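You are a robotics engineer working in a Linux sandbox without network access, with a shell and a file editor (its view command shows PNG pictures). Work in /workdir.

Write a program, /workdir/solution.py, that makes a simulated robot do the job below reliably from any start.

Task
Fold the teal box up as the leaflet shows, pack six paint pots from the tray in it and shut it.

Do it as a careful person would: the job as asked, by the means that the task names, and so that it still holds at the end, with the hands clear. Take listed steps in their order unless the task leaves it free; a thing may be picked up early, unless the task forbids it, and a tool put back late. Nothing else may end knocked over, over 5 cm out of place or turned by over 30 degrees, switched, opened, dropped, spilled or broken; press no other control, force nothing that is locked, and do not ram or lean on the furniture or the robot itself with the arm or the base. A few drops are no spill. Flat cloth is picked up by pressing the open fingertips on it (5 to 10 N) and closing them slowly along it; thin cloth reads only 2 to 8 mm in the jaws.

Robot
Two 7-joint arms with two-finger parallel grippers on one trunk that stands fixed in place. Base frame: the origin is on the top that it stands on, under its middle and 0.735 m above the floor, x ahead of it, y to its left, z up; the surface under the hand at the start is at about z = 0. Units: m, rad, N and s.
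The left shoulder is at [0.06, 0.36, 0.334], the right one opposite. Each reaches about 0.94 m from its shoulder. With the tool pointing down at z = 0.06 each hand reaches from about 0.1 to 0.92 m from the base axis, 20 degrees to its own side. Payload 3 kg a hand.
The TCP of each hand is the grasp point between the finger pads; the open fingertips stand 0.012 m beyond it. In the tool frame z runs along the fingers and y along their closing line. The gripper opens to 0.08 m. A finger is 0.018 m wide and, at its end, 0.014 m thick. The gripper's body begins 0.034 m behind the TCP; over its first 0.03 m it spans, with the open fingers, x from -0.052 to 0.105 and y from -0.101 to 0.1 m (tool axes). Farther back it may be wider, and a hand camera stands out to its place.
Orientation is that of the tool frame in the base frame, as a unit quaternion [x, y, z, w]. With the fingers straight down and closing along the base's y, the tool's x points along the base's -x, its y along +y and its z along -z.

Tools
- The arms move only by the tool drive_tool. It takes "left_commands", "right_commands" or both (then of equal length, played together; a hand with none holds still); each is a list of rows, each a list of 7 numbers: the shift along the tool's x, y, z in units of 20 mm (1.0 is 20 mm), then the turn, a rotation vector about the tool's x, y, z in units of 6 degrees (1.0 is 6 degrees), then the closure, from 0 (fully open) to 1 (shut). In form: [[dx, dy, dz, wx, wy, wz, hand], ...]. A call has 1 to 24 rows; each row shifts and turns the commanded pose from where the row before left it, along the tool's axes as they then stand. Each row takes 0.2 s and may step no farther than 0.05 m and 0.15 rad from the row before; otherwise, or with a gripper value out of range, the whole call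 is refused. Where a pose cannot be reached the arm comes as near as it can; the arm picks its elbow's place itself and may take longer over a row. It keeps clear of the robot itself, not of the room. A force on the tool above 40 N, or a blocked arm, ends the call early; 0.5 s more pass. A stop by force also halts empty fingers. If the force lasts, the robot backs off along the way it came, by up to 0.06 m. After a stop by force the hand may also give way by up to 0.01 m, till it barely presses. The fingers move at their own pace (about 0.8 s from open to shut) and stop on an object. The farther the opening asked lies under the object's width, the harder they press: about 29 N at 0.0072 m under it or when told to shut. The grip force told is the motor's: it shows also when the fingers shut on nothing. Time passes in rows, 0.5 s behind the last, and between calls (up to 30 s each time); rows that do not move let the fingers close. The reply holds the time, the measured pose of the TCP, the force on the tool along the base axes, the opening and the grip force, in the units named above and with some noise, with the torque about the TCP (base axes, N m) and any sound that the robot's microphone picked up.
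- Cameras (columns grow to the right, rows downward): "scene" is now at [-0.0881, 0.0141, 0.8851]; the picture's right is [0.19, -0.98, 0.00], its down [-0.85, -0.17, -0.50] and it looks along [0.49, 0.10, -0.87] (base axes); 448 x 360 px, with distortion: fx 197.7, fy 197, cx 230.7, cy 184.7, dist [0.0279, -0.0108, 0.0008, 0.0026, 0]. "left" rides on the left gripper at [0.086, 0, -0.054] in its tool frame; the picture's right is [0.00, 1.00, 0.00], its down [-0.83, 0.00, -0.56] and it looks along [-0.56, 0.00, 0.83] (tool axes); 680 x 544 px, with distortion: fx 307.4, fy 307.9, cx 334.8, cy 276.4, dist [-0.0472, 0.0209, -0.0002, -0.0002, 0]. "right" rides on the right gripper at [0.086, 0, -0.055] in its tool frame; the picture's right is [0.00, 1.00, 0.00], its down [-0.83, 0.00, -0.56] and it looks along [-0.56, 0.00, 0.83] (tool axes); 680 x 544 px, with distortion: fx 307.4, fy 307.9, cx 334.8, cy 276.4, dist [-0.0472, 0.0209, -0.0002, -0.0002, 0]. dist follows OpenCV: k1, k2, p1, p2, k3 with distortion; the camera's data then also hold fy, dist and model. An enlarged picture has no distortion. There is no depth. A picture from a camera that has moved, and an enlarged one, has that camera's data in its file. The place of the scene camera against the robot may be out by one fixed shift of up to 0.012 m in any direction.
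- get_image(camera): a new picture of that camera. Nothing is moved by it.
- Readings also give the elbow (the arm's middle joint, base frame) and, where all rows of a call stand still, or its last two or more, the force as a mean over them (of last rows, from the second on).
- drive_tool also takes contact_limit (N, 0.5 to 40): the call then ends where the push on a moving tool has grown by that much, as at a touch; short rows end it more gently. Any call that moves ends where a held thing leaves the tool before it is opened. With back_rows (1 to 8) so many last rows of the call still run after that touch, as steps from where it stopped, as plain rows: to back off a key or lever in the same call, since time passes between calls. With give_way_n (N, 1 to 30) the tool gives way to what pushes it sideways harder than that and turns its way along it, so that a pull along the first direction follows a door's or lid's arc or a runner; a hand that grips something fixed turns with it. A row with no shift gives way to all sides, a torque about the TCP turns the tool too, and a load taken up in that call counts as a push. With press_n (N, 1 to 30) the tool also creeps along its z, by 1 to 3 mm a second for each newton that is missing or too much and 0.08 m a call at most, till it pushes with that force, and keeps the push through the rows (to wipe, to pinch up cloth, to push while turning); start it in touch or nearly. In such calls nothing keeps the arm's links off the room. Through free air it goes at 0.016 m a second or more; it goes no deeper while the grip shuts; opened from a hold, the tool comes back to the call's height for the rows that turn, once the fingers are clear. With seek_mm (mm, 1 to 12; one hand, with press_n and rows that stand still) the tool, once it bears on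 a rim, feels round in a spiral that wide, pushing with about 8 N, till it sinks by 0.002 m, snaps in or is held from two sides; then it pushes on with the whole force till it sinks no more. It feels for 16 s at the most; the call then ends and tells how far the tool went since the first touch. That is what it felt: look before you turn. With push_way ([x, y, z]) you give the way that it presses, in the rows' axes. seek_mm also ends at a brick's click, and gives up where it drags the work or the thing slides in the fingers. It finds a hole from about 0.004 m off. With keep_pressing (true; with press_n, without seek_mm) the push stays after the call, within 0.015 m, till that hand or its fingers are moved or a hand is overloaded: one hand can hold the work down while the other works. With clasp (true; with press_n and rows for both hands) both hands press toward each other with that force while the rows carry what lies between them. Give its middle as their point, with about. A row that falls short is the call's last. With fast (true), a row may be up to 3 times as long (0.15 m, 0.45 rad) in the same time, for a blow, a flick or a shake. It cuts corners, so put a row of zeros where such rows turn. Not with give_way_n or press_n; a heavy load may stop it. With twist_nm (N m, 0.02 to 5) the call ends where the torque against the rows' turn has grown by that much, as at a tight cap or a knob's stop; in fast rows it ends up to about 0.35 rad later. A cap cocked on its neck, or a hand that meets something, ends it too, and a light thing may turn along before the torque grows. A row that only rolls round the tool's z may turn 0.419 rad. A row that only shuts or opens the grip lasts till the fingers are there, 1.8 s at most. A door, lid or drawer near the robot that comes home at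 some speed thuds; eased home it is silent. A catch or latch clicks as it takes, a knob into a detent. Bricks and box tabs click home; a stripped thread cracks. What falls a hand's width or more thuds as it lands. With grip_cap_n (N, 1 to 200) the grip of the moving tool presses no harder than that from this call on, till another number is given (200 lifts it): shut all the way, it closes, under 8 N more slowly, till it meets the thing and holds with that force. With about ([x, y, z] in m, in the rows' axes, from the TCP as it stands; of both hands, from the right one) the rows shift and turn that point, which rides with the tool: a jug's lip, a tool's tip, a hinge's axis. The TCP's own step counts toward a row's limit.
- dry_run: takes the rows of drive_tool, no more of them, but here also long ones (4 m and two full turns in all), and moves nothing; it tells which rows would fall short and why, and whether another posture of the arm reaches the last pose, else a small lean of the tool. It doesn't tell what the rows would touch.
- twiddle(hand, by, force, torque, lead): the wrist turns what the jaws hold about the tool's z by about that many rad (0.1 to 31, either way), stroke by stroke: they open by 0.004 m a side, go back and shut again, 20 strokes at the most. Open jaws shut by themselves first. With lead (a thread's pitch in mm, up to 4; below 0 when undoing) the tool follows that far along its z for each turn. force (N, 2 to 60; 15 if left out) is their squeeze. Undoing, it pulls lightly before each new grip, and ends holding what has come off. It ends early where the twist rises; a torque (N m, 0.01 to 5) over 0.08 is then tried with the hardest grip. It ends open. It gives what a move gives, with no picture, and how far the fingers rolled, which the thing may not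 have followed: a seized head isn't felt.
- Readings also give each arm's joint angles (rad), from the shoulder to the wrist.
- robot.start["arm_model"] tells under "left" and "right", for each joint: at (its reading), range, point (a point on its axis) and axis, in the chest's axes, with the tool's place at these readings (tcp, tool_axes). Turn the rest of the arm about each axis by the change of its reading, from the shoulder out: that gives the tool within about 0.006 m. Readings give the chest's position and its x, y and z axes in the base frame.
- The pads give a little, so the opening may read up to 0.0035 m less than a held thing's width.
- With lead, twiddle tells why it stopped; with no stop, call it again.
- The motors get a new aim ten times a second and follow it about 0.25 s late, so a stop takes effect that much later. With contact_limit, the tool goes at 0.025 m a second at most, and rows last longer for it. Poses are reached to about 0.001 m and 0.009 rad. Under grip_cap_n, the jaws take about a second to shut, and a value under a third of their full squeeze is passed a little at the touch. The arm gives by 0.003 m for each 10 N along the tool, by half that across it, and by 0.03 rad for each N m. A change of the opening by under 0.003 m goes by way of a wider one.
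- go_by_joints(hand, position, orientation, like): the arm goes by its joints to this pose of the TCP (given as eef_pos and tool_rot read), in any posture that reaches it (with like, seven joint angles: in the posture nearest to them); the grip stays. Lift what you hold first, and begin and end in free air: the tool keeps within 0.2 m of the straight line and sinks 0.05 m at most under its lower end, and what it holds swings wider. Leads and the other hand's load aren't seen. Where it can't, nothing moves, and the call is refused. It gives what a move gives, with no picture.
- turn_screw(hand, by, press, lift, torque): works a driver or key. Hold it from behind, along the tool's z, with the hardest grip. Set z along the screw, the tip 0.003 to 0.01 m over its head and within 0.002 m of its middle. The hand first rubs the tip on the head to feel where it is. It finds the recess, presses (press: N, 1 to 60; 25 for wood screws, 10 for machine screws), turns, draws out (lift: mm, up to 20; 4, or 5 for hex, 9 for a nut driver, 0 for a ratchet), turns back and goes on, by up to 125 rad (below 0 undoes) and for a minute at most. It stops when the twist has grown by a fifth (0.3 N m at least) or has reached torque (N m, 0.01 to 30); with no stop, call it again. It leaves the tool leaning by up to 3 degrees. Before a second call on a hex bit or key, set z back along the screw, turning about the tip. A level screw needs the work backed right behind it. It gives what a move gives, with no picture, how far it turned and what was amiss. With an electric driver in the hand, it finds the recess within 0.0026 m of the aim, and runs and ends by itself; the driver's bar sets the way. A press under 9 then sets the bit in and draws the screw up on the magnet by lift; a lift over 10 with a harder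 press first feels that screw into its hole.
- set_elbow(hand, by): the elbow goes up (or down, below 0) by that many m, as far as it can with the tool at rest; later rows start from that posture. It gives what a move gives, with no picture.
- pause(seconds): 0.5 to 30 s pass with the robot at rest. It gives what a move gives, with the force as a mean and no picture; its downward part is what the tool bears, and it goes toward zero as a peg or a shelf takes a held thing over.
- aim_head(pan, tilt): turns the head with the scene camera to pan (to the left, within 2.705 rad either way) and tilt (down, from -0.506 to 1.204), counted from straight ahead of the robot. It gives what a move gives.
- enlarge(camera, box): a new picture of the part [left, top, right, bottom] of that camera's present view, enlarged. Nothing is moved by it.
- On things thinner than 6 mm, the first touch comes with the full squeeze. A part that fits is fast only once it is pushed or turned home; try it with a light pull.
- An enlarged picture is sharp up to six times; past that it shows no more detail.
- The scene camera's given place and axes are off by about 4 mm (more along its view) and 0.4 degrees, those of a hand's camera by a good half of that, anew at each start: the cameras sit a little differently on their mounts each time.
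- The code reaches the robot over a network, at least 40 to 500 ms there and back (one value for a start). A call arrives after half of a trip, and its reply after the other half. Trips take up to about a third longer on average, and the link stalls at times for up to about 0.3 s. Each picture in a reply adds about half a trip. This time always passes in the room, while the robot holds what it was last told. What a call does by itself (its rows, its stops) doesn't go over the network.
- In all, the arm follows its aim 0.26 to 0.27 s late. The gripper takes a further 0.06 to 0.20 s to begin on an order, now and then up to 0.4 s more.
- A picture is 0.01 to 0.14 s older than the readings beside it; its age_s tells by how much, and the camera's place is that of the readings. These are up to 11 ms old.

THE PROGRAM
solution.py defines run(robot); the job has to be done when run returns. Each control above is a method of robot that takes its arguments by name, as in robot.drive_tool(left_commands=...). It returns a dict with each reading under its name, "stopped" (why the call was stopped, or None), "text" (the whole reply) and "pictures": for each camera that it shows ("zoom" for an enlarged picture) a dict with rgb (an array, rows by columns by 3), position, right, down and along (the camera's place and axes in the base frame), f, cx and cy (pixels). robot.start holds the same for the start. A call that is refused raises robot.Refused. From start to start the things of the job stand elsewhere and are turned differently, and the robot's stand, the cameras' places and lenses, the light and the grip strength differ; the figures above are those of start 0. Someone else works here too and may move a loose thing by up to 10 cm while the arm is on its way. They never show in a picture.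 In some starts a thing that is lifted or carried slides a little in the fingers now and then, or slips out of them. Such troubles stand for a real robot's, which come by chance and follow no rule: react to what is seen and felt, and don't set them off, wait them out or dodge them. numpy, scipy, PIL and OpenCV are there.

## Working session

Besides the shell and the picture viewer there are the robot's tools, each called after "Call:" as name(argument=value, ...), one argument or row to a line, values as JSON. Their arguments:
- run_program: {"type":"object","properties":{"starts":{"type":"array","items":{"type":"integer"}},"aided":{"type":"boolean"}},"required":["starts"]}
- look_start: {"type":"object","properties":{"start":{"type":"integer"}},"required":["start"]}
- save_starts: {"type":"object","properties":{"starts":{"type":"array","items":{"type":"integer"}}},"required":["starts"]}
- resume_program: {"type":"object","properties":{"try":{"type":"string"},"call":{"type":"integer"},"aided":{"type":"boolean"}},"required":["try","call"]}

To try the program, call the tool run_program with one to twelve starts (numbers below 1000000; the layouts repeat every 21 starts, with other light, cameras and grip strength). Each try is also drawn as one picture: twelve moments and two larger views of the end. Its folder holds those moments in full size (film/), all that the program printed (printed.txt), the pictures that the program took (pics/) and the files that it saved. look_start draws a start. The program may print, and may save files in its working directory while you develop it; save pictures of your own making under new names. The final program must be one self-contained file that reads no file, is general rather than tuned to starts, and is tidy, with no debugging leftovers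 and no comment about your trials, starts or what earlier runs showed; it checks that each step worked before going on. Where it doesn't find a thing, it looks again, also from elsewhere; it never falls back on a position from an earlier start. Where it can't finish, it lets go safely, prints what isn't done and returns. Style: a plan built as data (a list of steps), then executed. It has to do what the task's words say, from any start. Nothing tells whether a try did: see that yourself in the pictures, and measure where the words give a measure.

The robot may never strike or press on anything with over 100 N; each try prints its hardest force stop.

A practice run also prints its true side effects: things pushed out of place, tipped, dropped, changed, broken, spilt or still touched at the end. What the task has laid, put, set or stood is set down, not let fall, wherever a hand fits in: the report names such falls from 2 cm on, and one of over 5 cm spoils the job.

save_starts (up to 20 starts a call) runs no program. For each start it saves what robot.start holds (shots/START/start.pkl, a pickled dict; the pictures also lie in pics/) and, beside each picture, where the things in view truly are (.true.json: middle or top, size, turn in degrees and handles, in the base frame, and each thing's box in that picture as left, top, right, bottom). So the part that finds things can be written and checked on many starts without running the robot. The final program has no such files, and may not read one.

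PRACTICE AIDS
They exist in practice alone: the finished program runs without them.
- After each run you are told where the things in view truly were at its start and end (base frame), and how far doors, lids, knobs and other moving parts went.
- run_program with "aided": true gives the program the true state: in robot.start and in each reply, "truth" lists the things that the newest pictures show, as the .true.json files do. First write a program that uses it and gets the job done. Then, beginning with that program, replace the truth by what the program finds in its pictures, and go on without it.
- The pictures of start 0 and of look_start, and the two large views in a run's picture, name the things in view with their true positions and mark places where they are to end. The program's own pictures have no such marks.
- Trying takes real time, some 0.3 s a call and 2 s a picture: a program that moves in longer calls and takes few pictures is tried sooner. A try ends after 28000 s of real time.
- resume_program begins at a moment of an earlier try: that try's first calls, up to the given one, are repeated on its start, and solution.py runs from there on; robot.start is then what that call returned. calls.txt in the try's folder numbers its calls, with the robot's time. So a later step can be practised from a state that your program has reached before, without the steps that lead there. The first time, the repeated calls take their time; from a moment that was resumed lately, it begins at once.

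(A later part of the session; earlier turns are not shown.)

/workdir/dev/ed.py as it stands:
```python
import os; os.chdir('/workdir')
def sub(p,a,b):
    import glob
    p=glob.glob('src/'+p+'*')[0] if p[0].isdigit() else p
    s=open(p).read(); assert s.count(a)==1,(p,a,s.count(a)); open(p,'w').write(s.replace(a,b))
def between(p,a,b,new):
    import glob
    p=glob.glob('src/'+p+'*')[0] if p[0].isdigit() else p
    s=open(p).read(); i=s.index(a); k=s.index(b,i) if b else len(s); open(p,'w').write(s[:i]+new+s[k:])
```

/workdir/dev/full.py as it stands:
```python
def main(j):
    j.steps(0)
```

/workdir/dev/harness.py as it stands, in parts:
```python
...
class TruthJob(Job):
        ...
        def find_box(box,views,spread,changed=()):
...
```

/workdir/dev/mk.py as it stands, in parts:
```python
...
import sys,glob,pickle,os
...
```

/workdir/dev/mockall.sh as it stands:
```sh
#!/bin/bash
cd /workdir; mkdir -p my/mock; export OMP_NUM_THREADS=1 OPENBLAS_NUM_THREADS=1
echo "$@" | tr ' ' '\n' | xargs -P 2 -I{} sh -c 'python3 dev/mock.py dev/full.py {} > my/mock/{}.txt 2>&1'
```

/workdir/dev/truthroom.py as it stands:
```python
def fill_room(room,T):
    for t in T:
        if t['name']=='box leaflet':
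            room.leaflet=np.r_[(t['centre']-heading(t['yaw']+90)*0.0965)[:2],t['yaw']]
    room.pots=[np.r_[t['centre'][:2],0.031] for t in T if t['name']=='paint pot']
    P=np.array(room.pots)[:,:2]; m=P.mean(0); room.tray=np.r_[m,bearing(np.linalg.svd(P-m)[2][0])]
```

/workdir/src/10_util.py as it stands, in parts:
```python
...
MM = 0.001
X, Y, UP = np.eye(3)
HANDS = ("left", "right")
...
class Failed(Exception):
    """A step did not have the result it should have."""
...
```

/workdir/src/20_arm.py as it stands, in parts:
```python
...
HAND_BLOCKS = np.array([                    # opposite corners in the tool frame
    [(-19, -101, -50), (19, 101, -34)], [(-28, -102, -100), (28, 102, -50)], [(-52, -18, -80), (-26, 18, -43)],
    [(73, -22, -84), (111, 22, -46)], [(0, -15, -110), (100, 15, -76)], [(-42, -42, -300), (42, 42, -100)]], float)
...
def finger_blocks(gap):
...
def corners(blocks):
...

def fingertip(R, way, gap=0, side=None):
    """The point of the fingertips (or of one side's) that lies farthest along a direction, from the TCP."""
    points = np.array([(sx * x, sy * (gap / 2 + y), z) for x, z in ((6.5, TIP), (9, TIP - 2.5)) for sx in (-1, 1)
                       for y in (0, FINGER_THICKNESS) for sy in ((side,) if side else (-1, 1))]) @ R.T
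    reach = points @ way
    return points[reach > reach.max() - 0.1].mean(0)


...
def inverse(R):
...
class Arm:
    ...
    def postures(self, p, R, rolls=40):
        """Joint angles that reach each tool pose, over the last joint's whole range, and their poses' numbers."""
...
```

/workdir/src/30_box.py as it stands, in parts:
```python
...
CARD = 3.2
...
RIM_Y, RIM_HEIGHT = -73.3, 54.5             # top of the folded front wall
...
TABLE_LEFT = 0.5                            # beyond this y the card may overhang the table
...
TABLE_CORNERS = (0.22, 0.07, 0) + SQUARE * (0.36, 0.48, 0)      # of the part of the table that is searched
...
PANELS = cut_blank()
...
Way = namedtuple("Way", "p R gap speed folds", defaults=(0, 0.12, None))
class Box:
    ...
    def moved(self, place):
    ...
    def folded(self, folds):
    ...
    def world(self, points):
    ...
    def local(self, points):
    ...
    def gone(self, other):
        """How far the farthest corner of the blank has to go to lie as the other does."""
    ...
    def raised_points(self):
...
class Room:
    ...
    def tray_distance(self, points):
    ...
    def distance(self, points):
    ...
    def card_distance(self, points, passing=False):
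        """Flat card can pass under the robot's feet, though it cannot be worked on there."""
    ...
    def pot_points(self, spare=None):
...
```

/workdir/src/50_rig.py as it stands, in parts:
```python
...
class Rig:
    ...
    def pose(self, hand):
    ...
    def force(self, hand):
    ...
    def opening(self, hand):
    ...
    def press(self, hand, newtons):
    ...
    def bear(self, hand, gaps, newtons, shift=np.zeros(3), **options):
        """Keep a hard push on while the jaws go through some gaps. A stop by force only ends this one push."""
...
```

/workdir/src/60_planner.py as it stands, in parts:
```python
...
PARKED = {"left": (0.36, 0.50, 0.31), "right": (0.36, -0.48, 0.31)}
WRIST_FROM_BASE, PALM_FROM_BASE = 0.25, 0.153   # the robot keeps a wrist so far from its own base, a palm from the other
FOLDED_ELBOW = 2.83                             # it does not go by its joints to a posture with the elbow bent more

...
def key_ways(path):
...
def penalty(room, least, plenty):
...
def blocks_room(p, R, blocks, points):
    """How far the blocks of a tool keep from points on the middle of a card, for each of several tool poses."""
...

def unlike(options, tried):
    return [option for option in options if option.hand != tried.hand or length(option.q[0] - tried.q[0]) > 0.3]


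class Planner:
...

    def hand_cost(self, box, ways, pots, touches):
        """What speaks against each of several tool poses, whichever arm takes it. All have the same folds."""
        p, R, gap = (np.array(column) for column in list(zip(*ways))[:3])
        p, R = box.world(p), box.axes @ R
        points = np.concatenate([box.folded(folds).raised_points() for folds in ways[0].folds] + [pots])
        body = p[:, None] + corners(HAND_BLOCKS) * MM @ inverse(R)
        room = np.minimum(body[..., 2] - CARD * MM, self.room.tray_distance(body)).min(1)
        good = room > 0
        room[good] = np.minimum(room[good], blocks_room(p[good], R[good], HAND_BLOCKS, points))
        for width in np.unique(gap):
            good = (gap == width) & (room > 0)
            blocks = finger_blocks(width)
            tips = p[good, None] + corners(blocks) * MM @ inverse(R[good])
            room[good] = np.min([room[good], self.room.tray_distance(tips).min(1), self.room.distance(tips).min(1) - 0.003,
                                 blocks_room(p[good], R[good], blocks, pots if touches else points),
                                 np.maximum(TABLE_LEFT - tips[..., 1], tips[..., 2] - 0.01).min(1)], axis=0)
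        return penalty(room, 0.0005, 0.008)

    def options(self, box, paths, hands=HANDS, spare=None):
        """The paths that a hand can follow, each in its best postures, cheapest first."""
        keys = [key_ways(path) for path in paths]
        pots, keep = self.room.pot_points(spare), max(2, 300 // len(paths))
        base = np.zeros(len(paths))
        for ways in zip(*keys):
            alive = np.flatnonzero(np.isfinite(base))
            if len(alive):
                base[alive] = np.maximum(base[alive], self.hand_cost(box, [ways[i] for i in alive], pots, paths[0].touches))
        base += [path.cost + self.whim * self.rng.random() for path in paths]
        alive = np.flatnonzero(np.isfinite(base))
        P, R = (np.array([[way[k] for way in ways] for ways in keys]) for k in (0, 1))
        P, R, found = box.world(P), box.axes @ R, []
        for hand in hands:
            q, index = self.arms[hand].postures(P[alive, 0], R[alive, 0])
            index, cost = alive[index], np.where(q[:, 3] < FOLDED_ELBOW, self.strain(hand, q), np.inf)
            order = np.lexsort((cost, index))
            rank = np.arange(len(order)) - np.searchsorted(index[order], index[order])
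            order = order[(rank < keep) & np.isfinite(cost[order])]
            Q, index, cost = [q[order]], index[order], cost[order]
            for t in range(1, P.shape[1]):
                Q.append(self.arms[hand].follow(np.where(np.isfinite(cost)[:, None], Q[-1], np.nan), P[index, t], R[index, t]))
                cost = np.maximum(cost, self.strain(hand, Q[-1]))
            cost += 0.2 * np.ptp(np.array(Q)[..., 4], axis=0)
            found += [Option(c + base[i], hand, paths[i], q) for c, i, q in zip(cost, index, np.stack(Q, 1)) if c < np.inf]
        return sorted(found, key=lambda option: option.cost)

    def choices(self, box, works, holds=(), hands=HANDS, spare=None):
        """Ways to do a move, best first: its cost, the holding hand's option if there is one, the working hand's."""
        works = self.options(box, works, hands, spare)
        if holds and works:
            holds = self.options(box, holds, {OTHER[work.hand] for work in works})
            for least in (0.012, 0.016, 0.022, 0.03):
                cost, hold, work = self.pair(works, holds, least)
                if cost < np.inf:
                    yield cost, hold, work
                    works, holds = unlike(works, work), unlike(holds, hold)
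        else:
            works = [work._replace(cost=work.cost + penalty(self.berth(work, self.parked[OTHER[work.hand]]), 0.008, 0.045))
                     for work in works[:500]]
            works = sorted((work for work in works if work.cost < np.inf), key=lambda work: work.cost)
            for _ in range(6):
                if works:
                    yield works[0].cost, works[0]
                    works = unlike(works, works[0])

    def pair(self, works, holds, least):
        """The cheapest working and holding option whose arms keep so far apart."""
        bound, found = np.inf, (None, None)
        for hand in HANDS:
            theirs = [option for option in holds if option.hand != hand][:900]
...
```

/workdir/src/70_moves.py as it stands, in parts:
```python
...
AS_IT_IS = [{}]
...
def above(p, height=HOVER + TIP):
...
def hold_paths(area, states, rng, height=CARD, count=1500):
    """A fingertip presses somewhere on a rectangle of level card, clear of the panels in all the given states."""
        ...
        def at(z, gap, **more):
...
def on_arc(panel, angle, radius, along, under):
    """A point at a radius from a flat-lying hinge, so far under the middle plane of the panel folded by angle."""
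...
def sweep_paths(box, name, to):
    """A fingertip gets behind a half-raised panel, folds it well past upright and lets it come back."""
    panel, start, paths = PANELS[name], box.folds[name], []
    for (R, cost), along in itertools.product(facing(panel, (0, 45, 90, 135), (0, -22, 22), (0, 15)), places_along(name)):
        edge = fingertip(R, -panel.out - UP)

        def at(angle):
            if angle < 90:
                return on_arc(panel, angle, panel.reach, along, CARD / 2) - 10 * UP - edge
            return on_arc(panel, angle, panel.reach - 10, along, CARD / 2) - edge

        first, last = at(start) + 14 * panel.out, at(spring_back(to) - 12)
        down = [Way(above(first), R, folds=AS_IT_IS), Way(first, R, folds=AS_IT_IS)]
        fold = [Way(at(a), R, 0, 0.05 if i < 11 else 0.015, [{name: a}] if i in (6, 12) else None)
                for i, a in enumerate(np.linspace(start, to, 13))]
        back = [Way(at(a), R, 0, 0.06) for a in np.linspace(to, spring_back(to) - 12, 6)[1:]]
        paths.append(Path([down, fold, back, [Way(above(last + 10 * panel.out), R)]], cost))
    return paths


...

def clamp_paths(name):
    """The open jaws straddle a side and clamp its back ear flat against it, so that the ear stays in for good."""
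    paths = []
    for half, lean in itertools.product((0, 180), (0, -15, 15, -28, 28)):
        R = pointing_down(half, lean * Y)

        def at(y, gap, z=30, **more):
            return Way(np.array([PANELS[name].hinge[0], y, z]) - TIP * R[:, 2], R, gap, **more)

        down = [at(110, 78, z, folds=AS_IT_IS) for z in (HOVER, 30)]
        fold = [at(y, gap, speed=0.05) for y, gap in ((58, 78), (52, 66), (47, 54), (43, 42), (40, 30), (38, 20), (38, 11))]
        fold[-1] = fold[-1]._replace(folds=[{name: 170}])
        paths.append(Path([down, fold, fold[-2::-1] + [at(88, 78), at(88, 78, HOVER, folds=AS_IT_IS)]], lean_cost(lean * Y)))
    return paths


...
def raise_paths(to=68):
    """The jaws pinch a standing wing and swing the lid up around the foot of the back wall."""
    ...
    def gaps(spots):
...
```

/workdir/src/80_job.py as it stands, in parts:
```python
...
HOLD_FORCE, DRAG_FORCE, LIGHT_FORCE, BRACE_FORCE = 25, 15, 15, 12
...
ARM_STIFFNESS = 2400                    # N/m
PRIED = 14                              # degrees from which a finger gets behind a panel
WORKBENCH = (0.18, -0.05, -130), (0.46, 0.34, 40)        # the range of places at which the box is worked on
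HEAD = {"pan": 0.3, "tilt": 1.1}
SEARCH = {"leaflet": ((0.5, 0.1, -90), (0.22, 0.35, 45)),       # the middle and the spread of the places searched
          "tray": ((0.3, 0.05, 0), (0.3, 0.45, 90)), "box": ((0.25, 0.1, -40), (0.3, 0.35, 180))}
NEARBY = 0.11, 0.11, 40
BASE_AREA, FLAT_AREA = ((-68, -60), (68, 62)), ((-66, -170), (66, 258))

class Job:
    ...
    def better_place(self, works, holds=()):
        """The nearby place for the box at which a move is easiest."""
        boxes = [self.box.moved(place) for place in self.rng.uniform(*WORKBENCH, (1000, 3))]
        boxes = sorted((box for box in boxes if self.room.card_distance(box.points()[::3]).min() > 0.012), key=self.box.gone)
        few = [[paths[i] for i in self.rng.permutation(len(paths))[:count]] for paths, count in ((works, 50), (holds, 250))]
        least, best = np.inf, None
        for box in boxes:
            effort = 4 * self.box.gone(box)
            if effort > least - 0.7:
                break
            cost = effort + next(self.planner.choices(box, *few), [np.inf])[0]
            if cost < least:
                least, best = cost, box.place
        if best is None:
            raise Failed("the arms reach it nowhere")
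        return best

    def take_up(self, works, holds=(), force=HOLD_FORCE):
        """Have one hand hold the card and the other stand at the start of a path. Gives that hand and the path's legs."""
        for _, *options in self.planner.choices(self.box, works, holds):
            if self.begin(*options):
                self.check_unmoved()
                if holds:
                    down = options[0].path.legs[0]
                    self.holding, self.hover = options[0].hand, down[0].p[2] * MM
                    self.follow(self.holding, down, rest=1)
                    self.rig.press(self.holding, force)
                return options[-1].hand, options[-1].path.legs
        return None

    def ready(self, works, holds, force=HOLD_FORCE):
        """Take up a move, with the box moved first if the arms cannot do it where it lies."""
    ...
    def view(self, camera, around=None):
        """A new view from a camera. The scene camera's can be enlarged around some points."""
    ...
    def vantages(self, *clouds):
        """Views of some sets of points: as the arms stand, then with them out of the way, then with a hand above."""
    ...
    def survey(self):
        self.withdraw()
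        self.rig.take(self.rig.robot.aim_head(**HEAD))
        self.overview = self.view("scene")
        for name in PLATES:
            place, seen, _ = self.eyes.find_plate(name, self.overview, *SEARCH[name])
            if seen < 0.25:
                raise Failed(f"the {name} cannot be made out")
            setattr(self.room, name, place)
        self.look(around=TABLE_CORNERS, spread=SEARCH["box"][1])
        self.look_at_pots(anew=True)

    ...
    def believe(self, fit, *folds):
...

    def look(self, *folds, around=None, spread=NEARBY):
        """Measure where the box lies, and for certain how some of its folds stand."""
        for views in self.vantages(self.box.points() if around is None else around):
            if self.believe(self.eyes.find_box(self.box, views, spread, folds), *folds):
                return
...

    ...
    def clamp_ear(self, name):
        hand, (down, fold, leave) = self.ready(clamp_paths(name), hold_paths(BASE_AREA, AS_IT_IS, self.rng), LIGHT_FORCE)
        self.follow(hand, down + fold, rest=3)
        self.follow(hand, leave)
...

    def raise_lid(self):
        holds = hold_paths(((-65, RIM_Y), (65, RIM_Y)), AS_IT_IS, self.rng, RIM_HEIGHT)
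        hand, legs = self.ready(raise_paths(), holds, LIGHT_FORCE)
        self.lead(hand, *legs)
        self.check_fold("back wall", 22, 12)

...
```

```bash
cd /workdir && python3 dev/latch.py 075_start32 200 100 | cut -c1-100; cat > /tmp/e.py <<'E'
exec(open('/workdir/dev/ed.py').read())
sub('70','''        def at(angle):
            if angle < 90:
                return on_arc(panel, angle, panel.reach, along, CARD / 2) - 10 * UP - edge
            return on_arc(panel, angle, panel.reach - 10, along, CARD / 2) - edge
''','''        def at(angle):
            if angle >= 90:
                return on_arc(panel, angle, panel.reach - 10, along, CARD / 2) - edge
            p = on_arc(panel, angle, panel.reach, along, CARD / 2) - 10 * UP - edge
            return above(p, max(p[2], CARD - fingertip(R, -UP)[2]))
''')
sub('70','''        down = [Way(above(first), R, folds=AS_IT_IS), Way(first, R, folds=AS_IT_IS)]''','''        down = [Way(above(first), R, folds=AS_IT_IS), Way(first + 8 * UP, R), Way(first, R, 0, 0.02, AS_IT_IS)]''')
sub('70','''def clamp_paths(name):
    """The open jaws straddle a side and clamp its back ear flat against it, so that the ear stays in for good."""
    paths = []
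''','''def clamp_paths(box, name):
    """The open jaws straddle a side and clamp its back ear flat against it, so that the ear stays in for good."""
    panel, paths = PANELS[name], []
    behind = panel.hinge[1] + panel.reach * max(np.cos(np.radians(box.folds[name])), 0) + 22
''')
sub('70','np.array([PANELS[name].hinge[0], y, z])','np.array([panel.hinge[0], y, z])')
sub('70','at(110, 78, z, folds','at(behind, 78, z, folds')
sub('80','''        hand, (down, fold, leave) = self.ready(clamp_paths(name), hold_paths(BASE_AREA, AS_IT_IS, self.rng), LIGHT_FORCE)
''','''        hand, (down, fold, leave) = self.ready(clamp_paths(self.box, name), hold_paths(RIM, AS_IT_IS, self.rng, RIM_HEIGHT))
''')
sub('80','''        holds = hold_paths(((-65, RIM_Y), (65, RIM_Y)), AS_IT_IS, self.rng, RIM_HEIGHT)
        hand, legs = self.ready(raise_paths(), holds, LIGHT_FORCE)
''','''        hand, legs = self.ready(raise_paths(), hold_paths(RIM, AS_IT_IS, self.rng, RIM_HEIGHT), LIGHT_FORCE)
''')
sub('80','BASE_AREA, FLAT_AREA = ((-68, -60), (68, 62)), ((-66, -170), (66, 258))','RIM, FLAT_AREA = ((-65, RIM_Y), (65, RIM_Y)), ((-66, -170), (66, 258))')
sub('80','''        self.look(around=TABLE_CORNERS, spread=SEARCH["box"][1])
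''','''        self.box = self.eyes.find_box(self.box, [self.view("scene", TABLE_CORNERS)], SEARCH["box"][1]).sighting.box
        self.look()
''')
sub('80','''    def look(self, *folds, around=None, spread=NEARBY):''','''    def look(self, *folds):''')
sub('80','''self.vantages(self.box.points() if around is None else around):
            if self.believe(self.eyes.find_box(self.box, views, spread, folds), *folds):''','''self.vantages(self.box.points()):
            if self.believe(self.eyes.find_box(self.box, views, NEARBY, folds), *folds):''')
between('60','    def hand_cost(','        for hand in hands:\n            q, index','''    def room_cost(self, box, ways, pots):
        """How near the hand comes to the things around in each of several poses, whichever arm takes it there."""
        p, R, gap = poses(box, ways)
        body, tips = (p[:, None] + blocks * MM @ inverse(R) for blocks in (corners(HAND_BLOCKS), finger_corners(gap)))
        rooms = [self.room.tray_distance(body), self.room.tray_distance(tips), self.room.distance(tips) - 0.003,
                 body[..., 2] - CARD * MM, np.maximum(TABLE_LEFT - tips[..., 1], tips[..., 2] - 0.01)]
        return penalty(np.minimum(np.hstack(rooms).min(1), hand_room(p, R, gap, pots)), 0.0005, 0.008)

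    def options(self, box, paths, hands=HANDS, spare=None):
        """The paths that a hand can follow, each in its best postures, cheapest first."""
        pots, keep = self.room.pot_points(spare), max(2, 300 // (len(paths) + 1))
        paths = rated(paths, lambda ways: self.room_cost(box, ways, pots))
        if not paths:
            return []
        base = [path.cost + self.whim * self.rng.random() for path in paths]
        P, R = (np.array([[way[k] for way in key_ways(path)] for path in paths]) for k in (0, 1))
        P, R, found = box.world(P), box.axes @ R, []
''')
sub('60','''postures(P[alive, 0], R[alive, 0])
            index, cost = alive[index], np.where(''','''postures(P[:, 0], R[:, 0])
            cost = np.where(''')
sub('60','''def unlike(''','''def hand_room(p, R, gap, points):
    """How far the hand and its fingers keep from some points, for each of several tool poses and gaps."""
    room = blocks_room(p, R, HAND_BLOCKS, points)
    for width in np.unique(gap):
        alike = (gap == width) & (room > 0)
        room[alike] = np.minimum(room[alike], blocks_room(p[alike], R[alike], finger_blocks(width), points))
    return room


def poses(box, ways):
    p, R, gap = (np.array(column) for column in list(zip(*ways))[:3])
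    return box.world(p), box.axes @ R, gap


def rated(paths, cost_of):
    """The paths whose ways are all possible, with the cost of the worst way added to each."""
    worst = np.zeros(len(paths))
    for ways in zip(*map(key_ways, paths)):
        alive = np.flatnonzero(np.isfinite(worst))
        if len(alive):
            worst[alive] = np.maximum(worst[alive], cost_of([ways[i] for i in alive]))
    return [path._replace(cost=path.cost + cost) for path, cost in zip(paths, worst) if cost < np.inf]


def clear_of_card(box, paths):
    """The paths on which the hand does not run into the box itself, wherever that lies."""
    def cost_of(ways):
        p, R, gap = poses(box, ways)
        points = np.concatenate([box.folded(folds).raised_points() for folds in ways[0].folds])
        return penalty(blocks_room(p, R, HAND_BLOCKS, points) if paths[0].touches else hand_room(p, R, gap, points), 0.0005, 0.008)

    return rated(paths, cost_of)


def unlike(''')
sub('60','''        """Ways to do a move, best first: its cost, the holding hand's option if there is one, the working hand's."""
        works = self.options(box, works, hands, spare)
        if holds and works:
''','''        """Ways to do a move, best first: its cost, the holding hand's option if there is one, the working hand's."""
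        return self.choices_at(box, clear_of_card(box, works), clear_of_card(box, holds) if holds else None, hands, spare)

    def easiest_place(self, box, works, holds=()):
        """The place near the box's own at which a move is easiest, if there is any."""
        works, holds = clear_of_card(box, works), clear_of_card(box, holds)[:200] if holds else None
        works = [works[i] for i in self.rng.permutation(len(works))[:50]]
        boxes = [box.moved(place) for place in self.rng.uniform(*WORKBENCH, (5000, 3))]
        points, least, best = box.local(box.points())[::3], np.inf, None
        for there in sorted(boxes, key=box.gone):
            effort = 4 * box.gone(there)
            if effort > least - 0.7:
                break
            if self.room.card_distance(there.world(points)).min() > 0.012:
                cost = effort + next(self.choices_at(there, works, holds), [np.inf])[0]
                least, best = (cost, there.place) if cost < least else (least, best)
        return best

    def choices_at(self, box, works, holds, hands=HANDS, spare=None):
        works = self.options(box, works, hands, spare)
        if holds is not None and works:
''')
sub('60','''WRIST_FROM_BASE,''' if 0 else '''FOLDED_ELBOW = 2.83 ''','''WORKBENCH = (0.16, -0.02, -110), (0.44, 0.34, 30)       # the range of places at which the box is worked on
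FOLDED_ELBOW = 2.83 ''')
sub('80','''WORKBENCH = (0.18, -0.05, -130), (0.46, 0.34, 40)        # the range of places at which the box is worked on
''','')
between('80','''        """The nearby place for the box at which a move is easiest."""''','    def take_up','''        place = self.planner.easiest_place(self.box, works, holds)
        if place is None:
            raise Failed("the arms reach it nowhere")
        return place

''')
sub('20','''def fingertip(''','''def finger_corners(gaps):
    shut = corners(finger_blocks(0))
    return shut + gaps[:, None, None] * (corners(finger_blocks(1)) - shut)


def fingertip(''')
E
python3 /tmp/e.py; (dev/mockall.sh 6 12 13 5 2 3 1 10 0 16 > /dev/null 2>&1 &) ; sleep 45; tail -n 3 my/mock/6.txt
```

```text
446 r p20 -1 -73.7 23.0 F-4 20 o8.9 g23 | 90 61 119 90 90 90 90  
447 r p25 -2 -73.6 22.9 F-4 25 o8.9 g22 | 90 61 118 90 90 90 90  
448 r p30 -2 -73.5 22.8 F0 28 o8.9 g22 | 90 62 118 90 90 90 90  
449 r p30 -2 -73.5 22.6 F-1 28 o8.9 g22 | 90 63 117 90 90 90 90  
450 r p28 -1 -73.1 21.7 F-1 28 o17.8 g0 | 90 70 104 90 90 90 90  
451 r p2 -1 -76.3 22.2 F3 5 o18.1 g1 | 90 68 109 90 90 90 90  
452 r p -2 -76.8 23.4 F-0 5 o70.2 g0 | 90 56 90 90 90 90 90  
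453 r p -2 -77.1 95.8 F-1 0 o70.2 g0 | 49 36 72 90 90 79 90  
454 r p -2 -77.4 161.0 F-0 0 o70.2 g0 | 49 36 72 90 90 79 90  
455 l p -1 128.7 155.9 F-0 0 o46.6 g0 | 49 36 72 90 90 79 78  
465 l p -130 -135.7 189.9 F-0 -0 o0.0 g26 | 49 36 72 79 80 79 78  
470 r p -129 -95.3 190.0 F0 -0 o0.1 g27 | 49 36 72 79 80 79 78  
 l c0.38 p[-43. 248.] cam110 lean[-15.   6.] gap0  r c1.25 p[142. 199.] cam90 lean[ -0. -27.] gap0 
 l c0.49 p[-62. 178.] cam168 lean[-8. 10.] gap80  r c1.26 p[136. 194.] cam-134 lean[15. -0.] gap0 
== 15 fold up the right wing t=554 calls 241 cpu 43 [  0.221   0.095 -40.864]
```

```bash
cd /workdir && cat > dev/x.py <<'E'
def main(j):
    rig=j.rig; hand='right'; j.holding='left'; rig.gap['right']=0; rig.gap['left']=47
    inward=j.box.axes[:,1]
    def ease(to): return np.clip((rig.force(hand)@inward-to)/ARM_STIFFNESS,-3*MM,3*MM)*inward
    rig.press('left',12)
    rig.bear(hand,[24]*4,None,(20-rig.opening(hand))/2*MM*inward)
    rig.bear(hand,[24]*7,None,(27.5*MM-rig.pose(hand)[0][2])*UP)
    rig.bear(hand,[0]*10,None,-5*MM*inward,grip_cap_n=25)
    for n,to in ((8,0),(8,0),(20,0),(30,0),(30,6),(30,7)): rig.bear(hand,[0]*8,n,ease(to))
    g=rig.opening(hand)+3.4
    for to in (7,5,9,2):
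        rig.bear(hand,[g]*8,30,ease(to))
E
python3 dev/mk.py dev/x.py 075_start32 347; sed -i 's/    n0=min(n for n in R if R\[n\]\[0\]==.drive_tool. and R\[n\]\[1\].get(.grip_cap_n.,200)<100)-5/    n0=min([n for n in R if R[n][0]=="drive_tool" and R[n][1].get("grip_cap_n",200)<100] or [0])-5/' dev/latch.py
```

```text
075_start32 347 631.0
```

Call:
resume_program(
  try="075_start32",
  call=347,
  aided=true,
)

```text
start 32: the program ran to its end; ended at 666 s after 15 calls; force stops 0; side effects: paint box inner is still touched; paint box right back ear is still touched; paint box left back ear is still touched; paint box roll is still touched; picture: runs/076_start32/film.png
truly, at the start (base frame, m): teal box middle [0.196, 0.149, 0.002], turned -61.0 degrees; paint pot middle [0.165, -0.119, 0.018], turned -57.0 degrees; teal box inside top [0.197, 0.15, 0.003], turned -61.0 degrees; paint pot middle [0.257, -0.151, 0.018], turned -55.0 degrees; paint pot middle [0.101, -0.149, 0.018], turned -85.0 degrees; paint pot middle [0.13, -0.21, 0.018], turned -71.0 degrees; paint pot middle [0.193, -0.181, 0.018], turned -83.0 degrees; paint pot middle [0.228, -0.09, 0.018], turned -69.0 degrees; box leaflet middle [0.641, 0.166, 0.133], turned -101.0 degrees; folded blue t-shirt middle [0.326, -0.467, 0.031], turned -89.0 degrees; folded green t-shirt middle [0.328, -0.463, 0.01], turned -91.0 degrees; teal box right lid wing middle [0.421, 0.161, 0.002], turned to 0.0 degrees (shut 90.0, open 0.0); teal box right back ear middle [0.338, 0.103, 0.002], turned to 0.0 degrees (shut 90.0, open 0.0); teal box lid flap middle [0.451, 0.291, 0.002], turned to 0.0 degrees (shut 90.0, open 0.0); teal box lid middle [0.37, 0.246, 0.002], turned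 to 0.0 degrees (shut 90.0, open 0.0); teal box right side middle [0.249, 0.054, 0.002], turned to -0.0 degrees (shut 90.0, open 0.0)
truly, at the end (base frame, m): teal box middle [0.354, 0.198, 0.001], turned -2.0 degrees; paint pot middle [0.165, -0.119, 0.018], turned -57.0 degrees; teal box inside top [0.354, 0.199, 0.003], turned -2.0 degrees; paint pot middle [0.257, -0.151, 0.018], turned -55.0 degrees; paint pot middle [0.101, -0.149, 0.018], turned -85.0 degrees; paint pot middle [0.13, -0.21, 0.018], turned -71.0 degrees; paint pot middle [0.193, -0.181, 0.018], turned -83.0 degrees; paint pot middle [0.228, -0.09, 0.018], turned -69.0 degrees; teal box front wall middle [0.351, 0.121, 0.027], turned to 89.7 degrees (shut 90.0, open 0.0); teal box inner wall middle [0.352, 0.129, 0.03], turned to 106.4 degrees (shut 90.0, open 0.0); teal box wall top middle [0.352, 0.124, 0.054], turned to 70.0 degrees (shut 90.0, open 0.0); teal box back wall middle [0.358, 0.3, 0.002], turned to 0.3 degrees (shut 90.0, open 0.0); teal box left front ear middle [0.298, 0.126, 0.026], turned to 89.6 degrees (shut 90.0, open 0.0); teal box right back ear middle [0.414, 0.279, 0.026], turned to 68.9 degrees (shut 90.0, open 0.0); teal box left side middle [0.271, 0.201, 0.027], turned to 91.7 degrees (shut 90.0, open 0.0); teal box right side middle [0.438, 0.194, 0.027], turned to 91.7 degrees (shut 90.0, open 0.0)
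truly, parts that move: teal box right lid wing turns from 90 (shut) to 0 (open) degrees: 0 at the start, 0 to 0.3 on the way, 0.3 at the end; teal box right back ear turns from 90 (shut) to 0 (open) degrees: 0 at the start, -6 to 142.8 on the way, 68.9 at the end; teal box lid flap turns from 90 (shut) to 0 (open) degrees: 0 at the start, 0 to 0.3 on the way, 0.3 at the end; teal box lid turns from 90 (shut) to 0 (open) degrees: 0 at the start, -0.3 to 1.1 on the way, -0.3 at the end; teal box right side turns from 90 (shut) to 0 (open) degrees: -0 at the start, -0 to 137.6 on the way, 91.7 at the end; teal box left lid wing turns from 90 (shut) to 0 (open) degrees: 0 at the start, 0 to 0.2 on the way, 0.2 at the end; teal box left back ear turns from 90 (shut) to 0 (open) degrees: 0 at the start, -1 to 142.3 on the way, 72.9 at the end; teal box back wall turns from 90 (shut) to 0 (open) degrees: -0 at the start, -1.4 to 1.5 on the way, 0.3 at the end
```

```bash
cd /workdir; python3 dev/latch.py 076; for i in 0 1 2 3 5 6 10 12 13 16; do echo "$i: B$(grep -c BETTER my/mock/$i.txt) NR$(grep -c 'NO ROUTE' my/mock/$i.txt) $(tail -n1 my/mock/$i.txt | cut -c1-10,55-120)"; done
```

```text
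349 l p12 1 92.0 53.6 F9 12 o43.6 g0 | -1 -1 -1 92 -1 -1 -1  
350 r p -0 -65.7 54.8 F-2 3 o24.6 g2 | -1 -1 -1 91 -1 -1 -1  
351 r p -2 -65.6 27.4 F-2 6 o24.7 g4 | -1 -1 -1 91 -1 -1 -1  
352 r p -2 -71.2 27.4 F-7 4 o12.7 g19 | -1 -1 -1 91 -1 -1 -1  
353 r p8 -2 -73.2 26.4 F-3 7 o9.0 g21 | -1 -1 -1 92 -1 -1 -1  
354 r p8 -2 -73.3 26.2 F-1 8 o9.0 g20 | -1 -1 -1 92 -1 -1 -1  
355 r p20 -2 -73.3 26.0 F-3 22 o9.0 g20 | -1 -1 -1 92 -1 -1 -1  
356 r p30 -1 -73.3 22.5 F-6 28 o9.0 g20 | -1 -1 -1 92 -1 -1 -1  
357 r p30 -1 -73.4 22.4 F2 28 o9.1 g20 | -1 -1 -1 92 -1 -1 -1  
358 r p30 -1 -73.6 22.2 F6 28 o9.1 g20 | -1 -1 -1 92 -1 -1 -1  
359 r p30 -1 -72.7 21.6 F8 29 o12.5 g2 | -1 -1 -1 92 -1 -1 -1  
360 r p30 -1 -72.8 21.6 F6 30 o12.4 g2 | -1 -1 -1 92 -1 -1 -1  
361 r p30 -1 -73.0 21.6 F6 30 o12.4 g2 | -1 -1 -1 92 -1 -1 -1  
362 r p30 -0 -73.1 21.6 F2 30 o12.4 g1 | -1 -1 -1 92 -1 -1 -1  
0: B4 NR0 == 29 takehut t=958 calls 441 cpu 245 [ 0.299  0.113 -4.484]
1: B5 NR0 == 29 takehut t=980 calls 449 cpu 291 [ 0.324  0.186 -7.783]
2: B2 NR0 == 19 crea [ 0.341  0.129 -5.446]
3: B0 NR0 == 4 fold 294   0.19  -16.833]
5: B0 NR0 AssertionE
6: B2 NR0 == 29 takehut t=960 calls 438 cpu 244 [ 0.324  0.108 -1.596]
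10: B6 NR1 == 29 takehut t=981 calls 456 cpu 182 [0.323 0.084 4.744]
12: B4 NR0 == 29 takehut t=961 calls 444 cpu 414 [ 0.346  0.129 -4.547]
13: B5 NR0 == 29 takehut t=1011 calls 456 cpu 465 [ 0.304  0.103 -1.496]
16: B3 NR0 == 29 takehut t=944 calls 436 cpu 220 [ 0.37  0.12 -2.  ]
```

```bash
cd /workdir && cat > dev/x.py <<'E'
def main(j):
    rig=j.rig; hand='right'; j.holding='left'; rig.gap['right']=0; rig.gap['left']=47
    inward=j.box.axes[:,1]; j.view('right')
    def ease(to): return np.clip((rig.force(hand)@inward-to)/ARM_STIFFNESS,-3*MM,3*MM)*inward
    rig.press('left',12)
    rig.bear(hand,[24]*4,None,(20-rig.opening(hand))/2*MM*inward)
    rig.bear(hand,[24]*7,None,(27.5*MM-rig.pose(hand)[0][2])*UP)
    rig.bear(hand,[0]*10,None,-5*MM*inward,grip_cap_n=25)
    for n,to in ((8,0),(20,0),(30,0),(30,0)): rig.bear(hand,[0]*8,n,ease(to))
    for cap in (9,6):
        rig.bear(hand,[13]*6,30,ease(2))
        rig.bear(hand,[0]*10,30,ease(1),grip_cap_n=cap)
        rig.bear(hand,[0]*8,30,ease(0))
        rig.bear(hand,[0]*8,None,ease(0)-2*MM*UP)
    rig.bear(hand,[13]*6,30,ease(2))
E
python3 dev/mk.py dev/x.py 075_start32 347
```

```text
075_start32 347 631.0
```

Call:
resume_program(
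  try="075_start32",
  call=347,
  aided=true,
)

```text
start 32: the program ran to its end; ended at 675 s after 19 calls; force stops 0; side effects: paint box right back ear is still touched; paint box left back ear is still touched; paint box roll is still touched; picture: runs/077_start32/film.png
truly, at the start (base frame, m): teal box middle [0.196, 0.149, 0.002], turned -61.0 degrees; paint pot middle [0.165, -0.119, 0.018], turned -57.0 degrees; teal box inside top [0.197, 0.15, 0.003], turned -61.0 degrees; paint pot middle [0.257, -0.151, 0.018], turned -55.0 degrees; paint pot middle [0.101, -0.149, 0.018], turned -85.0 degrees; paint pot middle [0.13, -0.21, 0.018], turned -71.0 degrees; paint pot middle [0.193, -0.181, 0.018], turned -83.0 degrees; paint pot middle [0.228, -0.09, 0.018], turned -69.0 degrees; box leaflet middle [0.641, 0.166, 0.133], turned -101.0 degrees; folded blue t-shirt middle [0.326, -0.467, 0.031], turned -89.0 degrees; folded green t-shirt middle [0.328, -0.463, 0.01], turned -91.0 degrees; teal box right lid wing middle [0.421, 0.161, 0.002], turned to 0.0 degrees (shut 90.0, open 0.0); teal box right back ear middle [0.338, 0.103, 0.002], turned to 0.0 degrees (shut 90.0, open 0.0); teal box lid flap middle [0.451, 0.291, 0.002], turned to 0.0 degrees (shut 90.0, open 0.0); teal box lid middle [0.37, 0.246, 0.002], turned to 0.0 degrees (shut 90.0, open 0.0); teal box right side middle [0.249, 0.054, 0.002], turned to -0.0 degrees (shut 90.0, open 0.0)
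truly, at the end (base frame, m): teal box middle [0.355, 0.199, 0.001], turned -2.0 degrees; paint pot middle [0.165, -0.119, 0.018], turned -57.0 degrees; teal box inside top [0.355, 0.2, 0.003], turned -2.0 degrees; paint pot middle [0.257, -0.151, 0.018], turned -55.0 degrees; paint pot middle [0.101, -0.149, 0.018], turned -85.0 degrees; paint pot middle [0.13, -0.21, 0.018], turned -71.0 degrees; paint pot middle [0.193, -0.181, 0.018], turned -83.0 degrees; paint pot middle [0.228, -0.09, 0.018], turned -69.0 degrees; teal box front wall middle [0.352, 0.122, 0.027], turned to 89.6 degrees (shut 90.0, open 0.0); teal box inner wall middle [0.352, 0.13, 0.03], turned to 106.3 degrees (shut 90.0, open 0.0); teal box wall top middle [0.352, 0.125, 0.054], turned to 70.5 degrees (shut 90.0, open 0.0); teal box back wall middle [0.358, 0.301, 0.002], turned to 0.2 degrees (shut 90.0, open 0.0); teal box left front ear middle [0.298, 0.127, 0.026], turned to 89.6 degrees (shut 90.0, open 0.0); teal box right front ear middle [0.406, 0.123, 0.026], turned to 89.6 degrees (shut 90.0, open 0.0); teal box left back ear middle [0.301, 0.284, 0.026], turned to 70.2 degrees (shut 90.0, open 0.0); teal box right back ear middle [0.414, 0.279, 0.026], turned to 69.9 degrees (shut 90.0, open 0.0)
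truly, parts that move: teal box right lid wing turns from 90 (shut) to 0 (open) degrees: 0 at the start, 0 to 0 on the way, 0 at the end; teal box right back ear turns from 90 (shut) to 0 (open) degrees: 0 at the start, 0 to 72.3 on the way, 69.9 at the end; teal box lid flap turns from 90 (shut) to 0 (open) degrees: 0 at the start, 0 to 0 on the way, 0 at the end; teal box lid turns from 90 (shut) to 0 (open) degrees: 0 at the start, 0 to 0 on the way, 0 at the end; teal box right side turns from 90 (shut) to 0 (open) degrees: -0 at the start, -0 to -0 on the way, -0 at the end; teal box wall top turns from 90 (shut) to 0 (open) degrees: 22.8 at the start, 16.5 to 70.5 on the way, 70.5 at the end; teal box inner wall turns from 90 (shut) to 0 (open) degrees: 136.1 at the start, 104 to 136.1 on the way, 106.3 at the end; teal box front wall turns from 90 (shut) to 0 (open) degrees: 90.6 at the start, 89.6 to 90.6 on the way, 89.6 at the end
```

```bash
cd /workdir; python3 dev/latch.py 077
```

```text
350 l p12 1 91.8 53.3 F9 12 o43.7 g0 | 91 25 135 -1 -1 90 90  
351 r p -1 -65.7 54.8 F-0 3 o24.0 g1 | 90 16 116 -1 -1 90 90  
352 r p -1 -65.1 28.0 F-0 4 o24.3 g2 | 90 21 135 -1 -1 90 90  
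353 r p -1 -70.9 27.4 F-3 0 o12.5 g18 | 91 45 127 -1 -1 90 90  
354 r p8 -1 -72.9 26.9 F-9 9 o8.9 g19 | 91 57 122 -1 -1 90 90  
355 r p20 -1 -72.9 26.6 F-5 19 o8.8 g21 | 90 59 120 -1 -1 90 90  
356 r p30 -1 -72.9 24.0 F-2 26 o8.8 g21 | 90 60 119 -1 -1 90 90  
357 r p30 -1 -73.0 22.9 F-5 31 o8.9 g21 | 90 61 119 -1 -1 90 90  
358 r p30 -0 -71.5 21.8 F7 30 o13.9 g5 | 90 70 104 -1 -1 90 90  
359 r p30 -0 -71.8 21.8 F-0 30 o12.6 g7 | 90 70 105 -1 -1 90 90  
360 r p30 -0 -71.9 21.8 F0 30 o12.5 g6 | 90 70 106 -1 -1 90 90  
361 r p -0 -71.8 21.8 F-5 35 o12.3 g12 | 90 69 106 -1 -1 90 90  
362 r p30 -0 -72.2 21.5 F6 28 o13.6 g1 | 90 70 106 -1 -1 90 90  
363 r p30 -0 -72.5 21.5 F-0 32 o11.4 g7 | 90 70 107 -1 -1 90 90  
364 r p30 -1 -72.7 21.5 F-1 30 o11.4 g6 | 90 70 107 -1 -1 90 90  
365 r p -1 -72.7 21.5 F-5 32 o11.3 g6 | 90 70 107 -1 -1 90 90  
366 r p30 -1 -73.2 21.7 F6 29 o14.3 g0 | 90 70 106 -1 -1 90 90  
```

```bash
cd /workdir && for s in 31 34 39 21 25 38; do echo "-- $s"; awk '/ p28 /{print sq " || " prev " || " $0} / p8 /&&prev!~/ p8 /{sq=prev} {prev=$0}' /tmp/l$s.txt | sed -E 's/[0-9]+ r p[0-9]* -?[0-9]+ //g; s/( [0-9]+){4}  / /g; s/\| (89|90|91|88) //g' | cut -c1-150; done
```

```text
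-- 31
-66.8 27.6 F4 2 o22.6 g11 96 64  || -66.6 19.7 F0 30 o23.9 g12 91 71  || -66.7 19.7 F0 28 o23.9 g12 91 72 
-69.9 27.4 F3 2 o16.3 g14 76 94  || -70.3 21.3 F-0 27 o15.7 g12 74 98  || -70.4 21.3 F-1 28 o18.1 g0 75 97 
-71.0 27.5 F7 -0 o13.7 g7 71 103  || -71.6 21.7 F-2 30 o13.5 g7 71 103  || -71.4 21.6 F-1 28 o17.8 g0 72 102 
-73.0 26.4 F6 0 o9.2 g20 70 110  || -73.2 21.5 F2 31 o9.2 g20 72 109  || -73.4 21.4 F2 28 o18.3 g0 73 106 
-- 34
-66.9 27.8 F-1 5 o23.0 g12 96 63  || -66.1 19.8 F0 29 o25.2 g12 94 67  || -66.2 19.8 F1 28 o25.0 g12 93 68 
-66.7 25.4 F9 0 o21.5 g14 86 79  || -68.2 20.3 F-3 30 o21.1 g13 84 82  || -68.2 20.3 F-2 28 o21.2 g12 84 82 
-69.1 26.6 F6 1 o18.3 g7 79 89  || -68.9 21.0 F-3 29 o18.5 g9 78 90  || -68.8 21.0 F-2 28 o19.1 g3 79 90 
-73.0 26.2 F4 1 o9.4 g18 70 110  || -73.1 21.5 F-1 31 o9.4 g18 72 108  || -73.1 21.4 F0 28 o18.1 g0 74 105 
-- 39
-67.7 27.8 F1 4 o22.4 g12 95 66  || -67.1 20.1 F1 30 o22.8 g11 88 75  || -67.2 20.1 F2 28 o22.8 g11 88 75 
-68.4 26.6 F9 0 o18.8 g14 79 89  || -69.9 21.0 F2 30 o17.8 g14 77 92  || -69.9 21.2 F3 28 o19.0 g2 77 92 
-69.4 26.5 F9 0 o17.9 g6 77 92  || -70.0 21.0 F-1 28 o18.1 g7 77 93  || -69.8 21.0 F1 28 o18.3 g1 77 92 
-- 21
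-67.7 27.1 F3 2 o20.0 g10 28 134  || -71.0 23.2 F1 30 o12.4 g10 51 124  || -70.3 21.6 F1 27 o17.8 g0 74 98 
-72.5 26.5 F7 -0 o9.0 g14 60 120  || -73.6 22.6 F-1 30 o9.0 g15 63 117  || -73.4 21.6 F-1 28 o17.7 g0 70 107 
-73.4 25.9 F9 0 o9.0 g8 62 118  || -73.9 21.9 F-3 30 o9.4 g8 68 112  || -73.4 21.7 F-1 28 o18.1 g0 70 106 
-72.8 25.8 F7 0 o9.0 g22 63 116  || -72.8 22.3 F1 28 o9.0 g22 65 115  || -72.9 22.0 F0 28 o18.0 g0 70 108 
-72.9 27.1 F9 -0 o8.9 g13 61 119  || -73.4 22.6 F0 29 o9.5 g12 64 115  || -73.3 21.7 F-0 27 o18.5 g0 70 108 
-72.6 26.8 F7 0 o9.2 g15 61 118  || -73.1 22.3 F-1 30 o9.1 g14 64 115  || -73.1 21.9 F0 27 o18.0 g0 70 108 
-72.9 25.7 F0 -0 o9.1 g13 61 118  || -73.2 22.0 F-1 30 o9.2 g14 69 111  || -72.2 20.0 F1 27 o18.0 g0 86 94 91 92 90 90 click, click 
-- 25
-67.3 28.3 F4 3 o21.7 g10 23 136  || -70.0 23.7 F-3 31 o14.6 g10 45 126  || -69.4 23.3 F0 28 o17.8 g1 53 116 
-73.3 26.3 F7 -0 o9.1 g14 56 122  || -73.3 22.6 F-2 30 o9.5 g14 62 117  || -73.1 21.9 F-0 27 o17.9 g0 69 104 
-72.9 26.7 F9 0 o9.3 g7 60 120  || -73.7 21.9 F4 28 o9.2 g7 68 112  || -73.6 21.6 F3 28 o18.4 g0 70 106 
-73.1 26.2 F9 -1 o9.1 g22 62 118  || -73.2 22.6 F1 29 o9.1 g22 62 117  || -73.2 21.7 F1 27 o17.9 g0 70 106 
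-73.2 26.1 F8 -0 o9.1 g23 62 118  || -73.1 22.6 F-0 30 o9.1 g22 62 117  || -73.3 21.8 F-1 27 o17.8 g0 70 107 
-73.5 25.5 F-0 -1 o8.9 g20 61 119  || -73.9 22.7 F-0 30 o8.9 g20 64 116  || -73.9 21.8 F1 27 o17.8 g0 71 105 
-73.0 27.1 F6 0 o9.4 g6 60 120  || -73.3 21.3 F-1 30 o9.2 g6 75 105  || -71.4 19.8 F1 27 o19.0 g0 86 94 90 91 90 90 click, click 
-- 38
-67.8 28.9 F2 2 o19.4 g10 28 134  || -72.4 23.2 F2 30 o10.8 g10 55 122  || -72.1 21.6 F1 27 o18.5 g0 72 100 
-72.4 26.5 F9 -1 o9.0 g16 60 120  || -73.9 22.7 F-2 30 o9.0 g16 62 117  || -73.7 21.9 F1 27 o18.1 g0 70 107 
-73.0 26.9 F8 0 o9.6 g6 62 118  || -73.6 22.4 F2 29 o9.1 g21 63 117  || -73.7 21.8 F1 28 o17.9 g0 70 107 
-72.5 26.2 F7 0 o8.9 g20 62 118  || -73.1 22.5 F-2 30 o8.9 g20 63 116  || -73.1 21.8 F-0 27 o18.3 g0 70 104 
-73.1 26.6 F5 -0 o8.9 g20 60 119  || -73.2 22.6 F-1 30 o9.0 g20 62 118  || -73.0 21.9 F1 28 o18.1 g0 70 107 
-72.9 26.0 F7 0 o8.9 g20 61 119  || -73.5 22.7 F1 30 o8.9 g20 64 116  || -73.7 21.8 F2 28 o17.8 g0 71 106 
-72.8 26.2 F5 -0 o8.9 g5 60 120  || -73.9 20.8 F-2 30 o9.8 g7 80 101  || -72.7 20.5 F0 28 o17.8 g0 84 97 90 90 90 90 click, click 
```

```bash
cd /workdir && cat > dev/x.py <<'E'
def main(j):
    rig=j.rig; hand='right'; j.holding='left'; rig.gap['right']=0; rig.gap['left']=47
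    inward=j.box.axes[:,1]; j.view('right')
    def ease(to): return np.clip((rig.force(hand)@inward-to)/ARM_STIFFNESS,-3*MM,3*MM)*inward
    rig.press('left',12)
    rig.bear(hand,[24]*4,None,(20-rig.opening(hand))/2*MM*inward)
    rig.bear(hand,[24]*7,None,(27.5*MM-rig.pose(hand)[0][2])*UP)
    rig.bear(hand,[0]*10,None,-5*MM*inward)
    rig.bear(hand,[0]*6,None,ease(0))
    rig.bear(hand,[15]*4,None,ease(0))
    rig.bear(hand,[7.5]*6,None)
    for n,to in ((8,0),(20,0),(30,0),(30,0)): rig.bear(hand,[7.5]*8,n,ease(to))
    rig.bear(hand,[7.5]*8,None,ease(0)-2*MM*UP)
    rig.bear(hand,[18]*6,28)
E
python3 dev/mk.py dev/x.py 075_start32 347
```

```text
075_start32 347 631.0
```

Call:
resume_program(
  try="075_start32",
  call=347,
  aided=true,
)

```text
start 32: the program ran to its end; ended at 663 s after 15 calls; force stops 0; side effects: paint box right back ear is still touched; paint box left back ear is still touched; paint box roll is still touched; picture: runs/078_start32/film.png
truly, at the start (base frame, m): teal box middle [0.196, 0.149, 0.002], turned -61.0 degrees; paint pot middle [0.165, -0.119, 0.018], turned -57.0 degrees; teal box inside top [0.197, 0.15, 0.003], turned -61.0 degrees; paint pot middle [0.257, -0.151, 0.018], turned -55.0 degrees; paint pot middle [0.101, -0.149, 0.018], turned -85.0 degrees; paint pot middle [0.13, -0.21, 0.018], turned -71.0 degrees; paint pot middle [0.193, -0.181, 0.018], turned -83.0 degrees; paint pot middle [0.228, -0.09, 0.018], turned -69.0 degrees; box leaflet middle [0.641, 0.166, 0.133], turned -101.0 degrees; folded blue t-shirt middle [0.326, -0.467, 0.031], turned -89.0 degrees; folded green t-shirt middle [0.328, -0.463, 0.01], turned -91.0 degrees; teal box right lid wing middle [0.421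, 0.161, 0.002], turned to 0.0 degrees (shut 90.0, open 0.0); teal box right back ear middle [0.338, 0.103, 0.002], turned to 0.0 degrees (shut 90.0, open 0.0); teal box lid flap middle [0.451, 0.291, 0.002], turned to 0.0 degrees (shut 90.0, open 0.0); teal box lid middle [0.37, 0.246, 0.002], turned to 0.0 degrees (shut 90.0, open 0.0); teal box right side middle [0.249, 0.054, 0.002], turned to -0.0 degrees (shut 90.0, open 0.0)
truly, at the end (base frame, m): teal box middle [0.355, 0.197, 0.001], turned -2.0 degrees; paint pot middle [0.165, -0.119, 0.018], turned -57.0 degrees; teal box inside top [0.355, 0.199, 0.003], turned -2.0 degrees; paint pot middle [0.257, -0.151, 0.018], turned -55.0 degrees; paint pot middle [0.101, -0.149, 0.018], turned -85.0 degrees; paint pot middle [0.13, -0.21, 0.018], turned -71.0 degrees; paint pot middle [0.193, -0.181, 0.018], turned -83.0 degrees; paint pot middle [0.228, -0.09, 0.018], turned -69.0 degrees; teal box front wall middle [0.352, 0.121, 0.027], turned to 89.6 degrees (shut 90.0, open 0.0); teal box inner wall middle [0.352, 0.129, 0.03], turned to 105.3 degrees (shut 90.0, open 0.0); teal box wall top middle [0.352, 0.124, 0.054], turned to 70.2 degrees (shut 90.0, open 0.0); teal box back wall middle [0.358, 0.299, 0.002], turned to 0.2 degrees (shut 90.0, open 0.0); teal box left front ear middle [0.298, 0.126, 0.026], turned to 89.6 degrees (shut 90.0, open 0.0); teal box right front ear middle [0.406, 0.122, 0.026], turned to 89.6 degrees (shut 90.0, open 0.0); teal box left back ear middle [0.301, 0.283, 0.026], turned to 68.9 degrees (shut 90.0, open 0.0); teal box right back ear middle [0.414, 0.279, 0.026], turned to 68.6 degrees (shut 90.0, open 0.0)
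truly, parts that move: teal box right lid wing turns from 90 (shut) to 0 (open) degrees: 0 at the start, 0 to 0 on the way, 0 at the end; teal box right back ear turns from 90 (shut) to 0 (open) degrees: 0 at the start, 0 to 72.3 on the way, 68.6 at the end; teal box lid flap turns from 90 (shut) to 0 (open) degrees: 0 at the start, 0 to 0 on the way, 0 at the end; teal box lid turns from 90 (shut) to 0 (open) degrees: 0 at the start, 0 to 0 on the way, 0 at the end; teal box right side turns from 90 (shut) to 0 (open) degrees: -0 at the start, -0 to -0 on the way, -0 at the end; teal box wall top turns from 90 (shut) to 0 (open) degrees: 22.8 at the start, 16.3 to 70.2 on the way, 70.2 at the end; teal box inner wall turns from 90 (shut) to 0 (open) degrees: 136.1 at the start, 105.3 to 136.1 on the way, 105.3 at the end; teal box front wall turns from 90 (shut) to 0 (open) degrees: 90.6 at the start, 89.6 to 90.6 on the way, 89.6 at the end
```

```bash
cd /workdir; python3 dev/latch.py 078
```

```text
350 l p12 1 91.8 53.3 F9 12 o43.7 g0 | 91 25 135 -1 -1 90 90  
351 r p -1 -65.6 54.8 F-1 3 o24.1 g1 | 90 16 115 -1 -1 90 90  
352 r p -1 -65.8 27.6 F-1 4 o24.6 g2 | 90 21 135 -1 -1 90 90  
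353 r p -1 -73.6 27.4 F-6 4 o8.6 g35 | 91 55 124 -1 -1 90 90  
354 r p -2 -72.9 27.3 F0 0 o8.4 g35 | 91 58 122 -1 -1 90 90  
355 r p -1 -71.1 27.6 F1 1 o15.0 g1 | 90 50 121 -1 -1 90 90  
356 r p -1 -72.5 26.6 F-2 1 o9.6 g12 | 91 56 122 -1 -1 90 90  
357 r p8 -1 -72.7 26.4 F-5 8 o9.2 g11 | 90 58 121 -1 -1 90 90  
358 r p20 -0 -72.8 22.8 F-5 20 o9.2 g11 | 90 60 120 -1 -1 90 90  
359 r p30 0 -72.8 22.6 F-3 29 o9.2 g11 | 90 61 119 -1 -1 90 90  
360 r p30 0 -72.8 22.5 F-1 29 o9.2 g11 | 90 62 118 -1 -1 90 90  
361 r p 0 -72.9 22.4 F-2 35 o9.2 g11 | 90 62 117 -1 -1 90 90  
362 r p28 -1 -72.7 21.7 F1 28 o17.9 g0 | 90 70 105 -1 -1 90 90  
```

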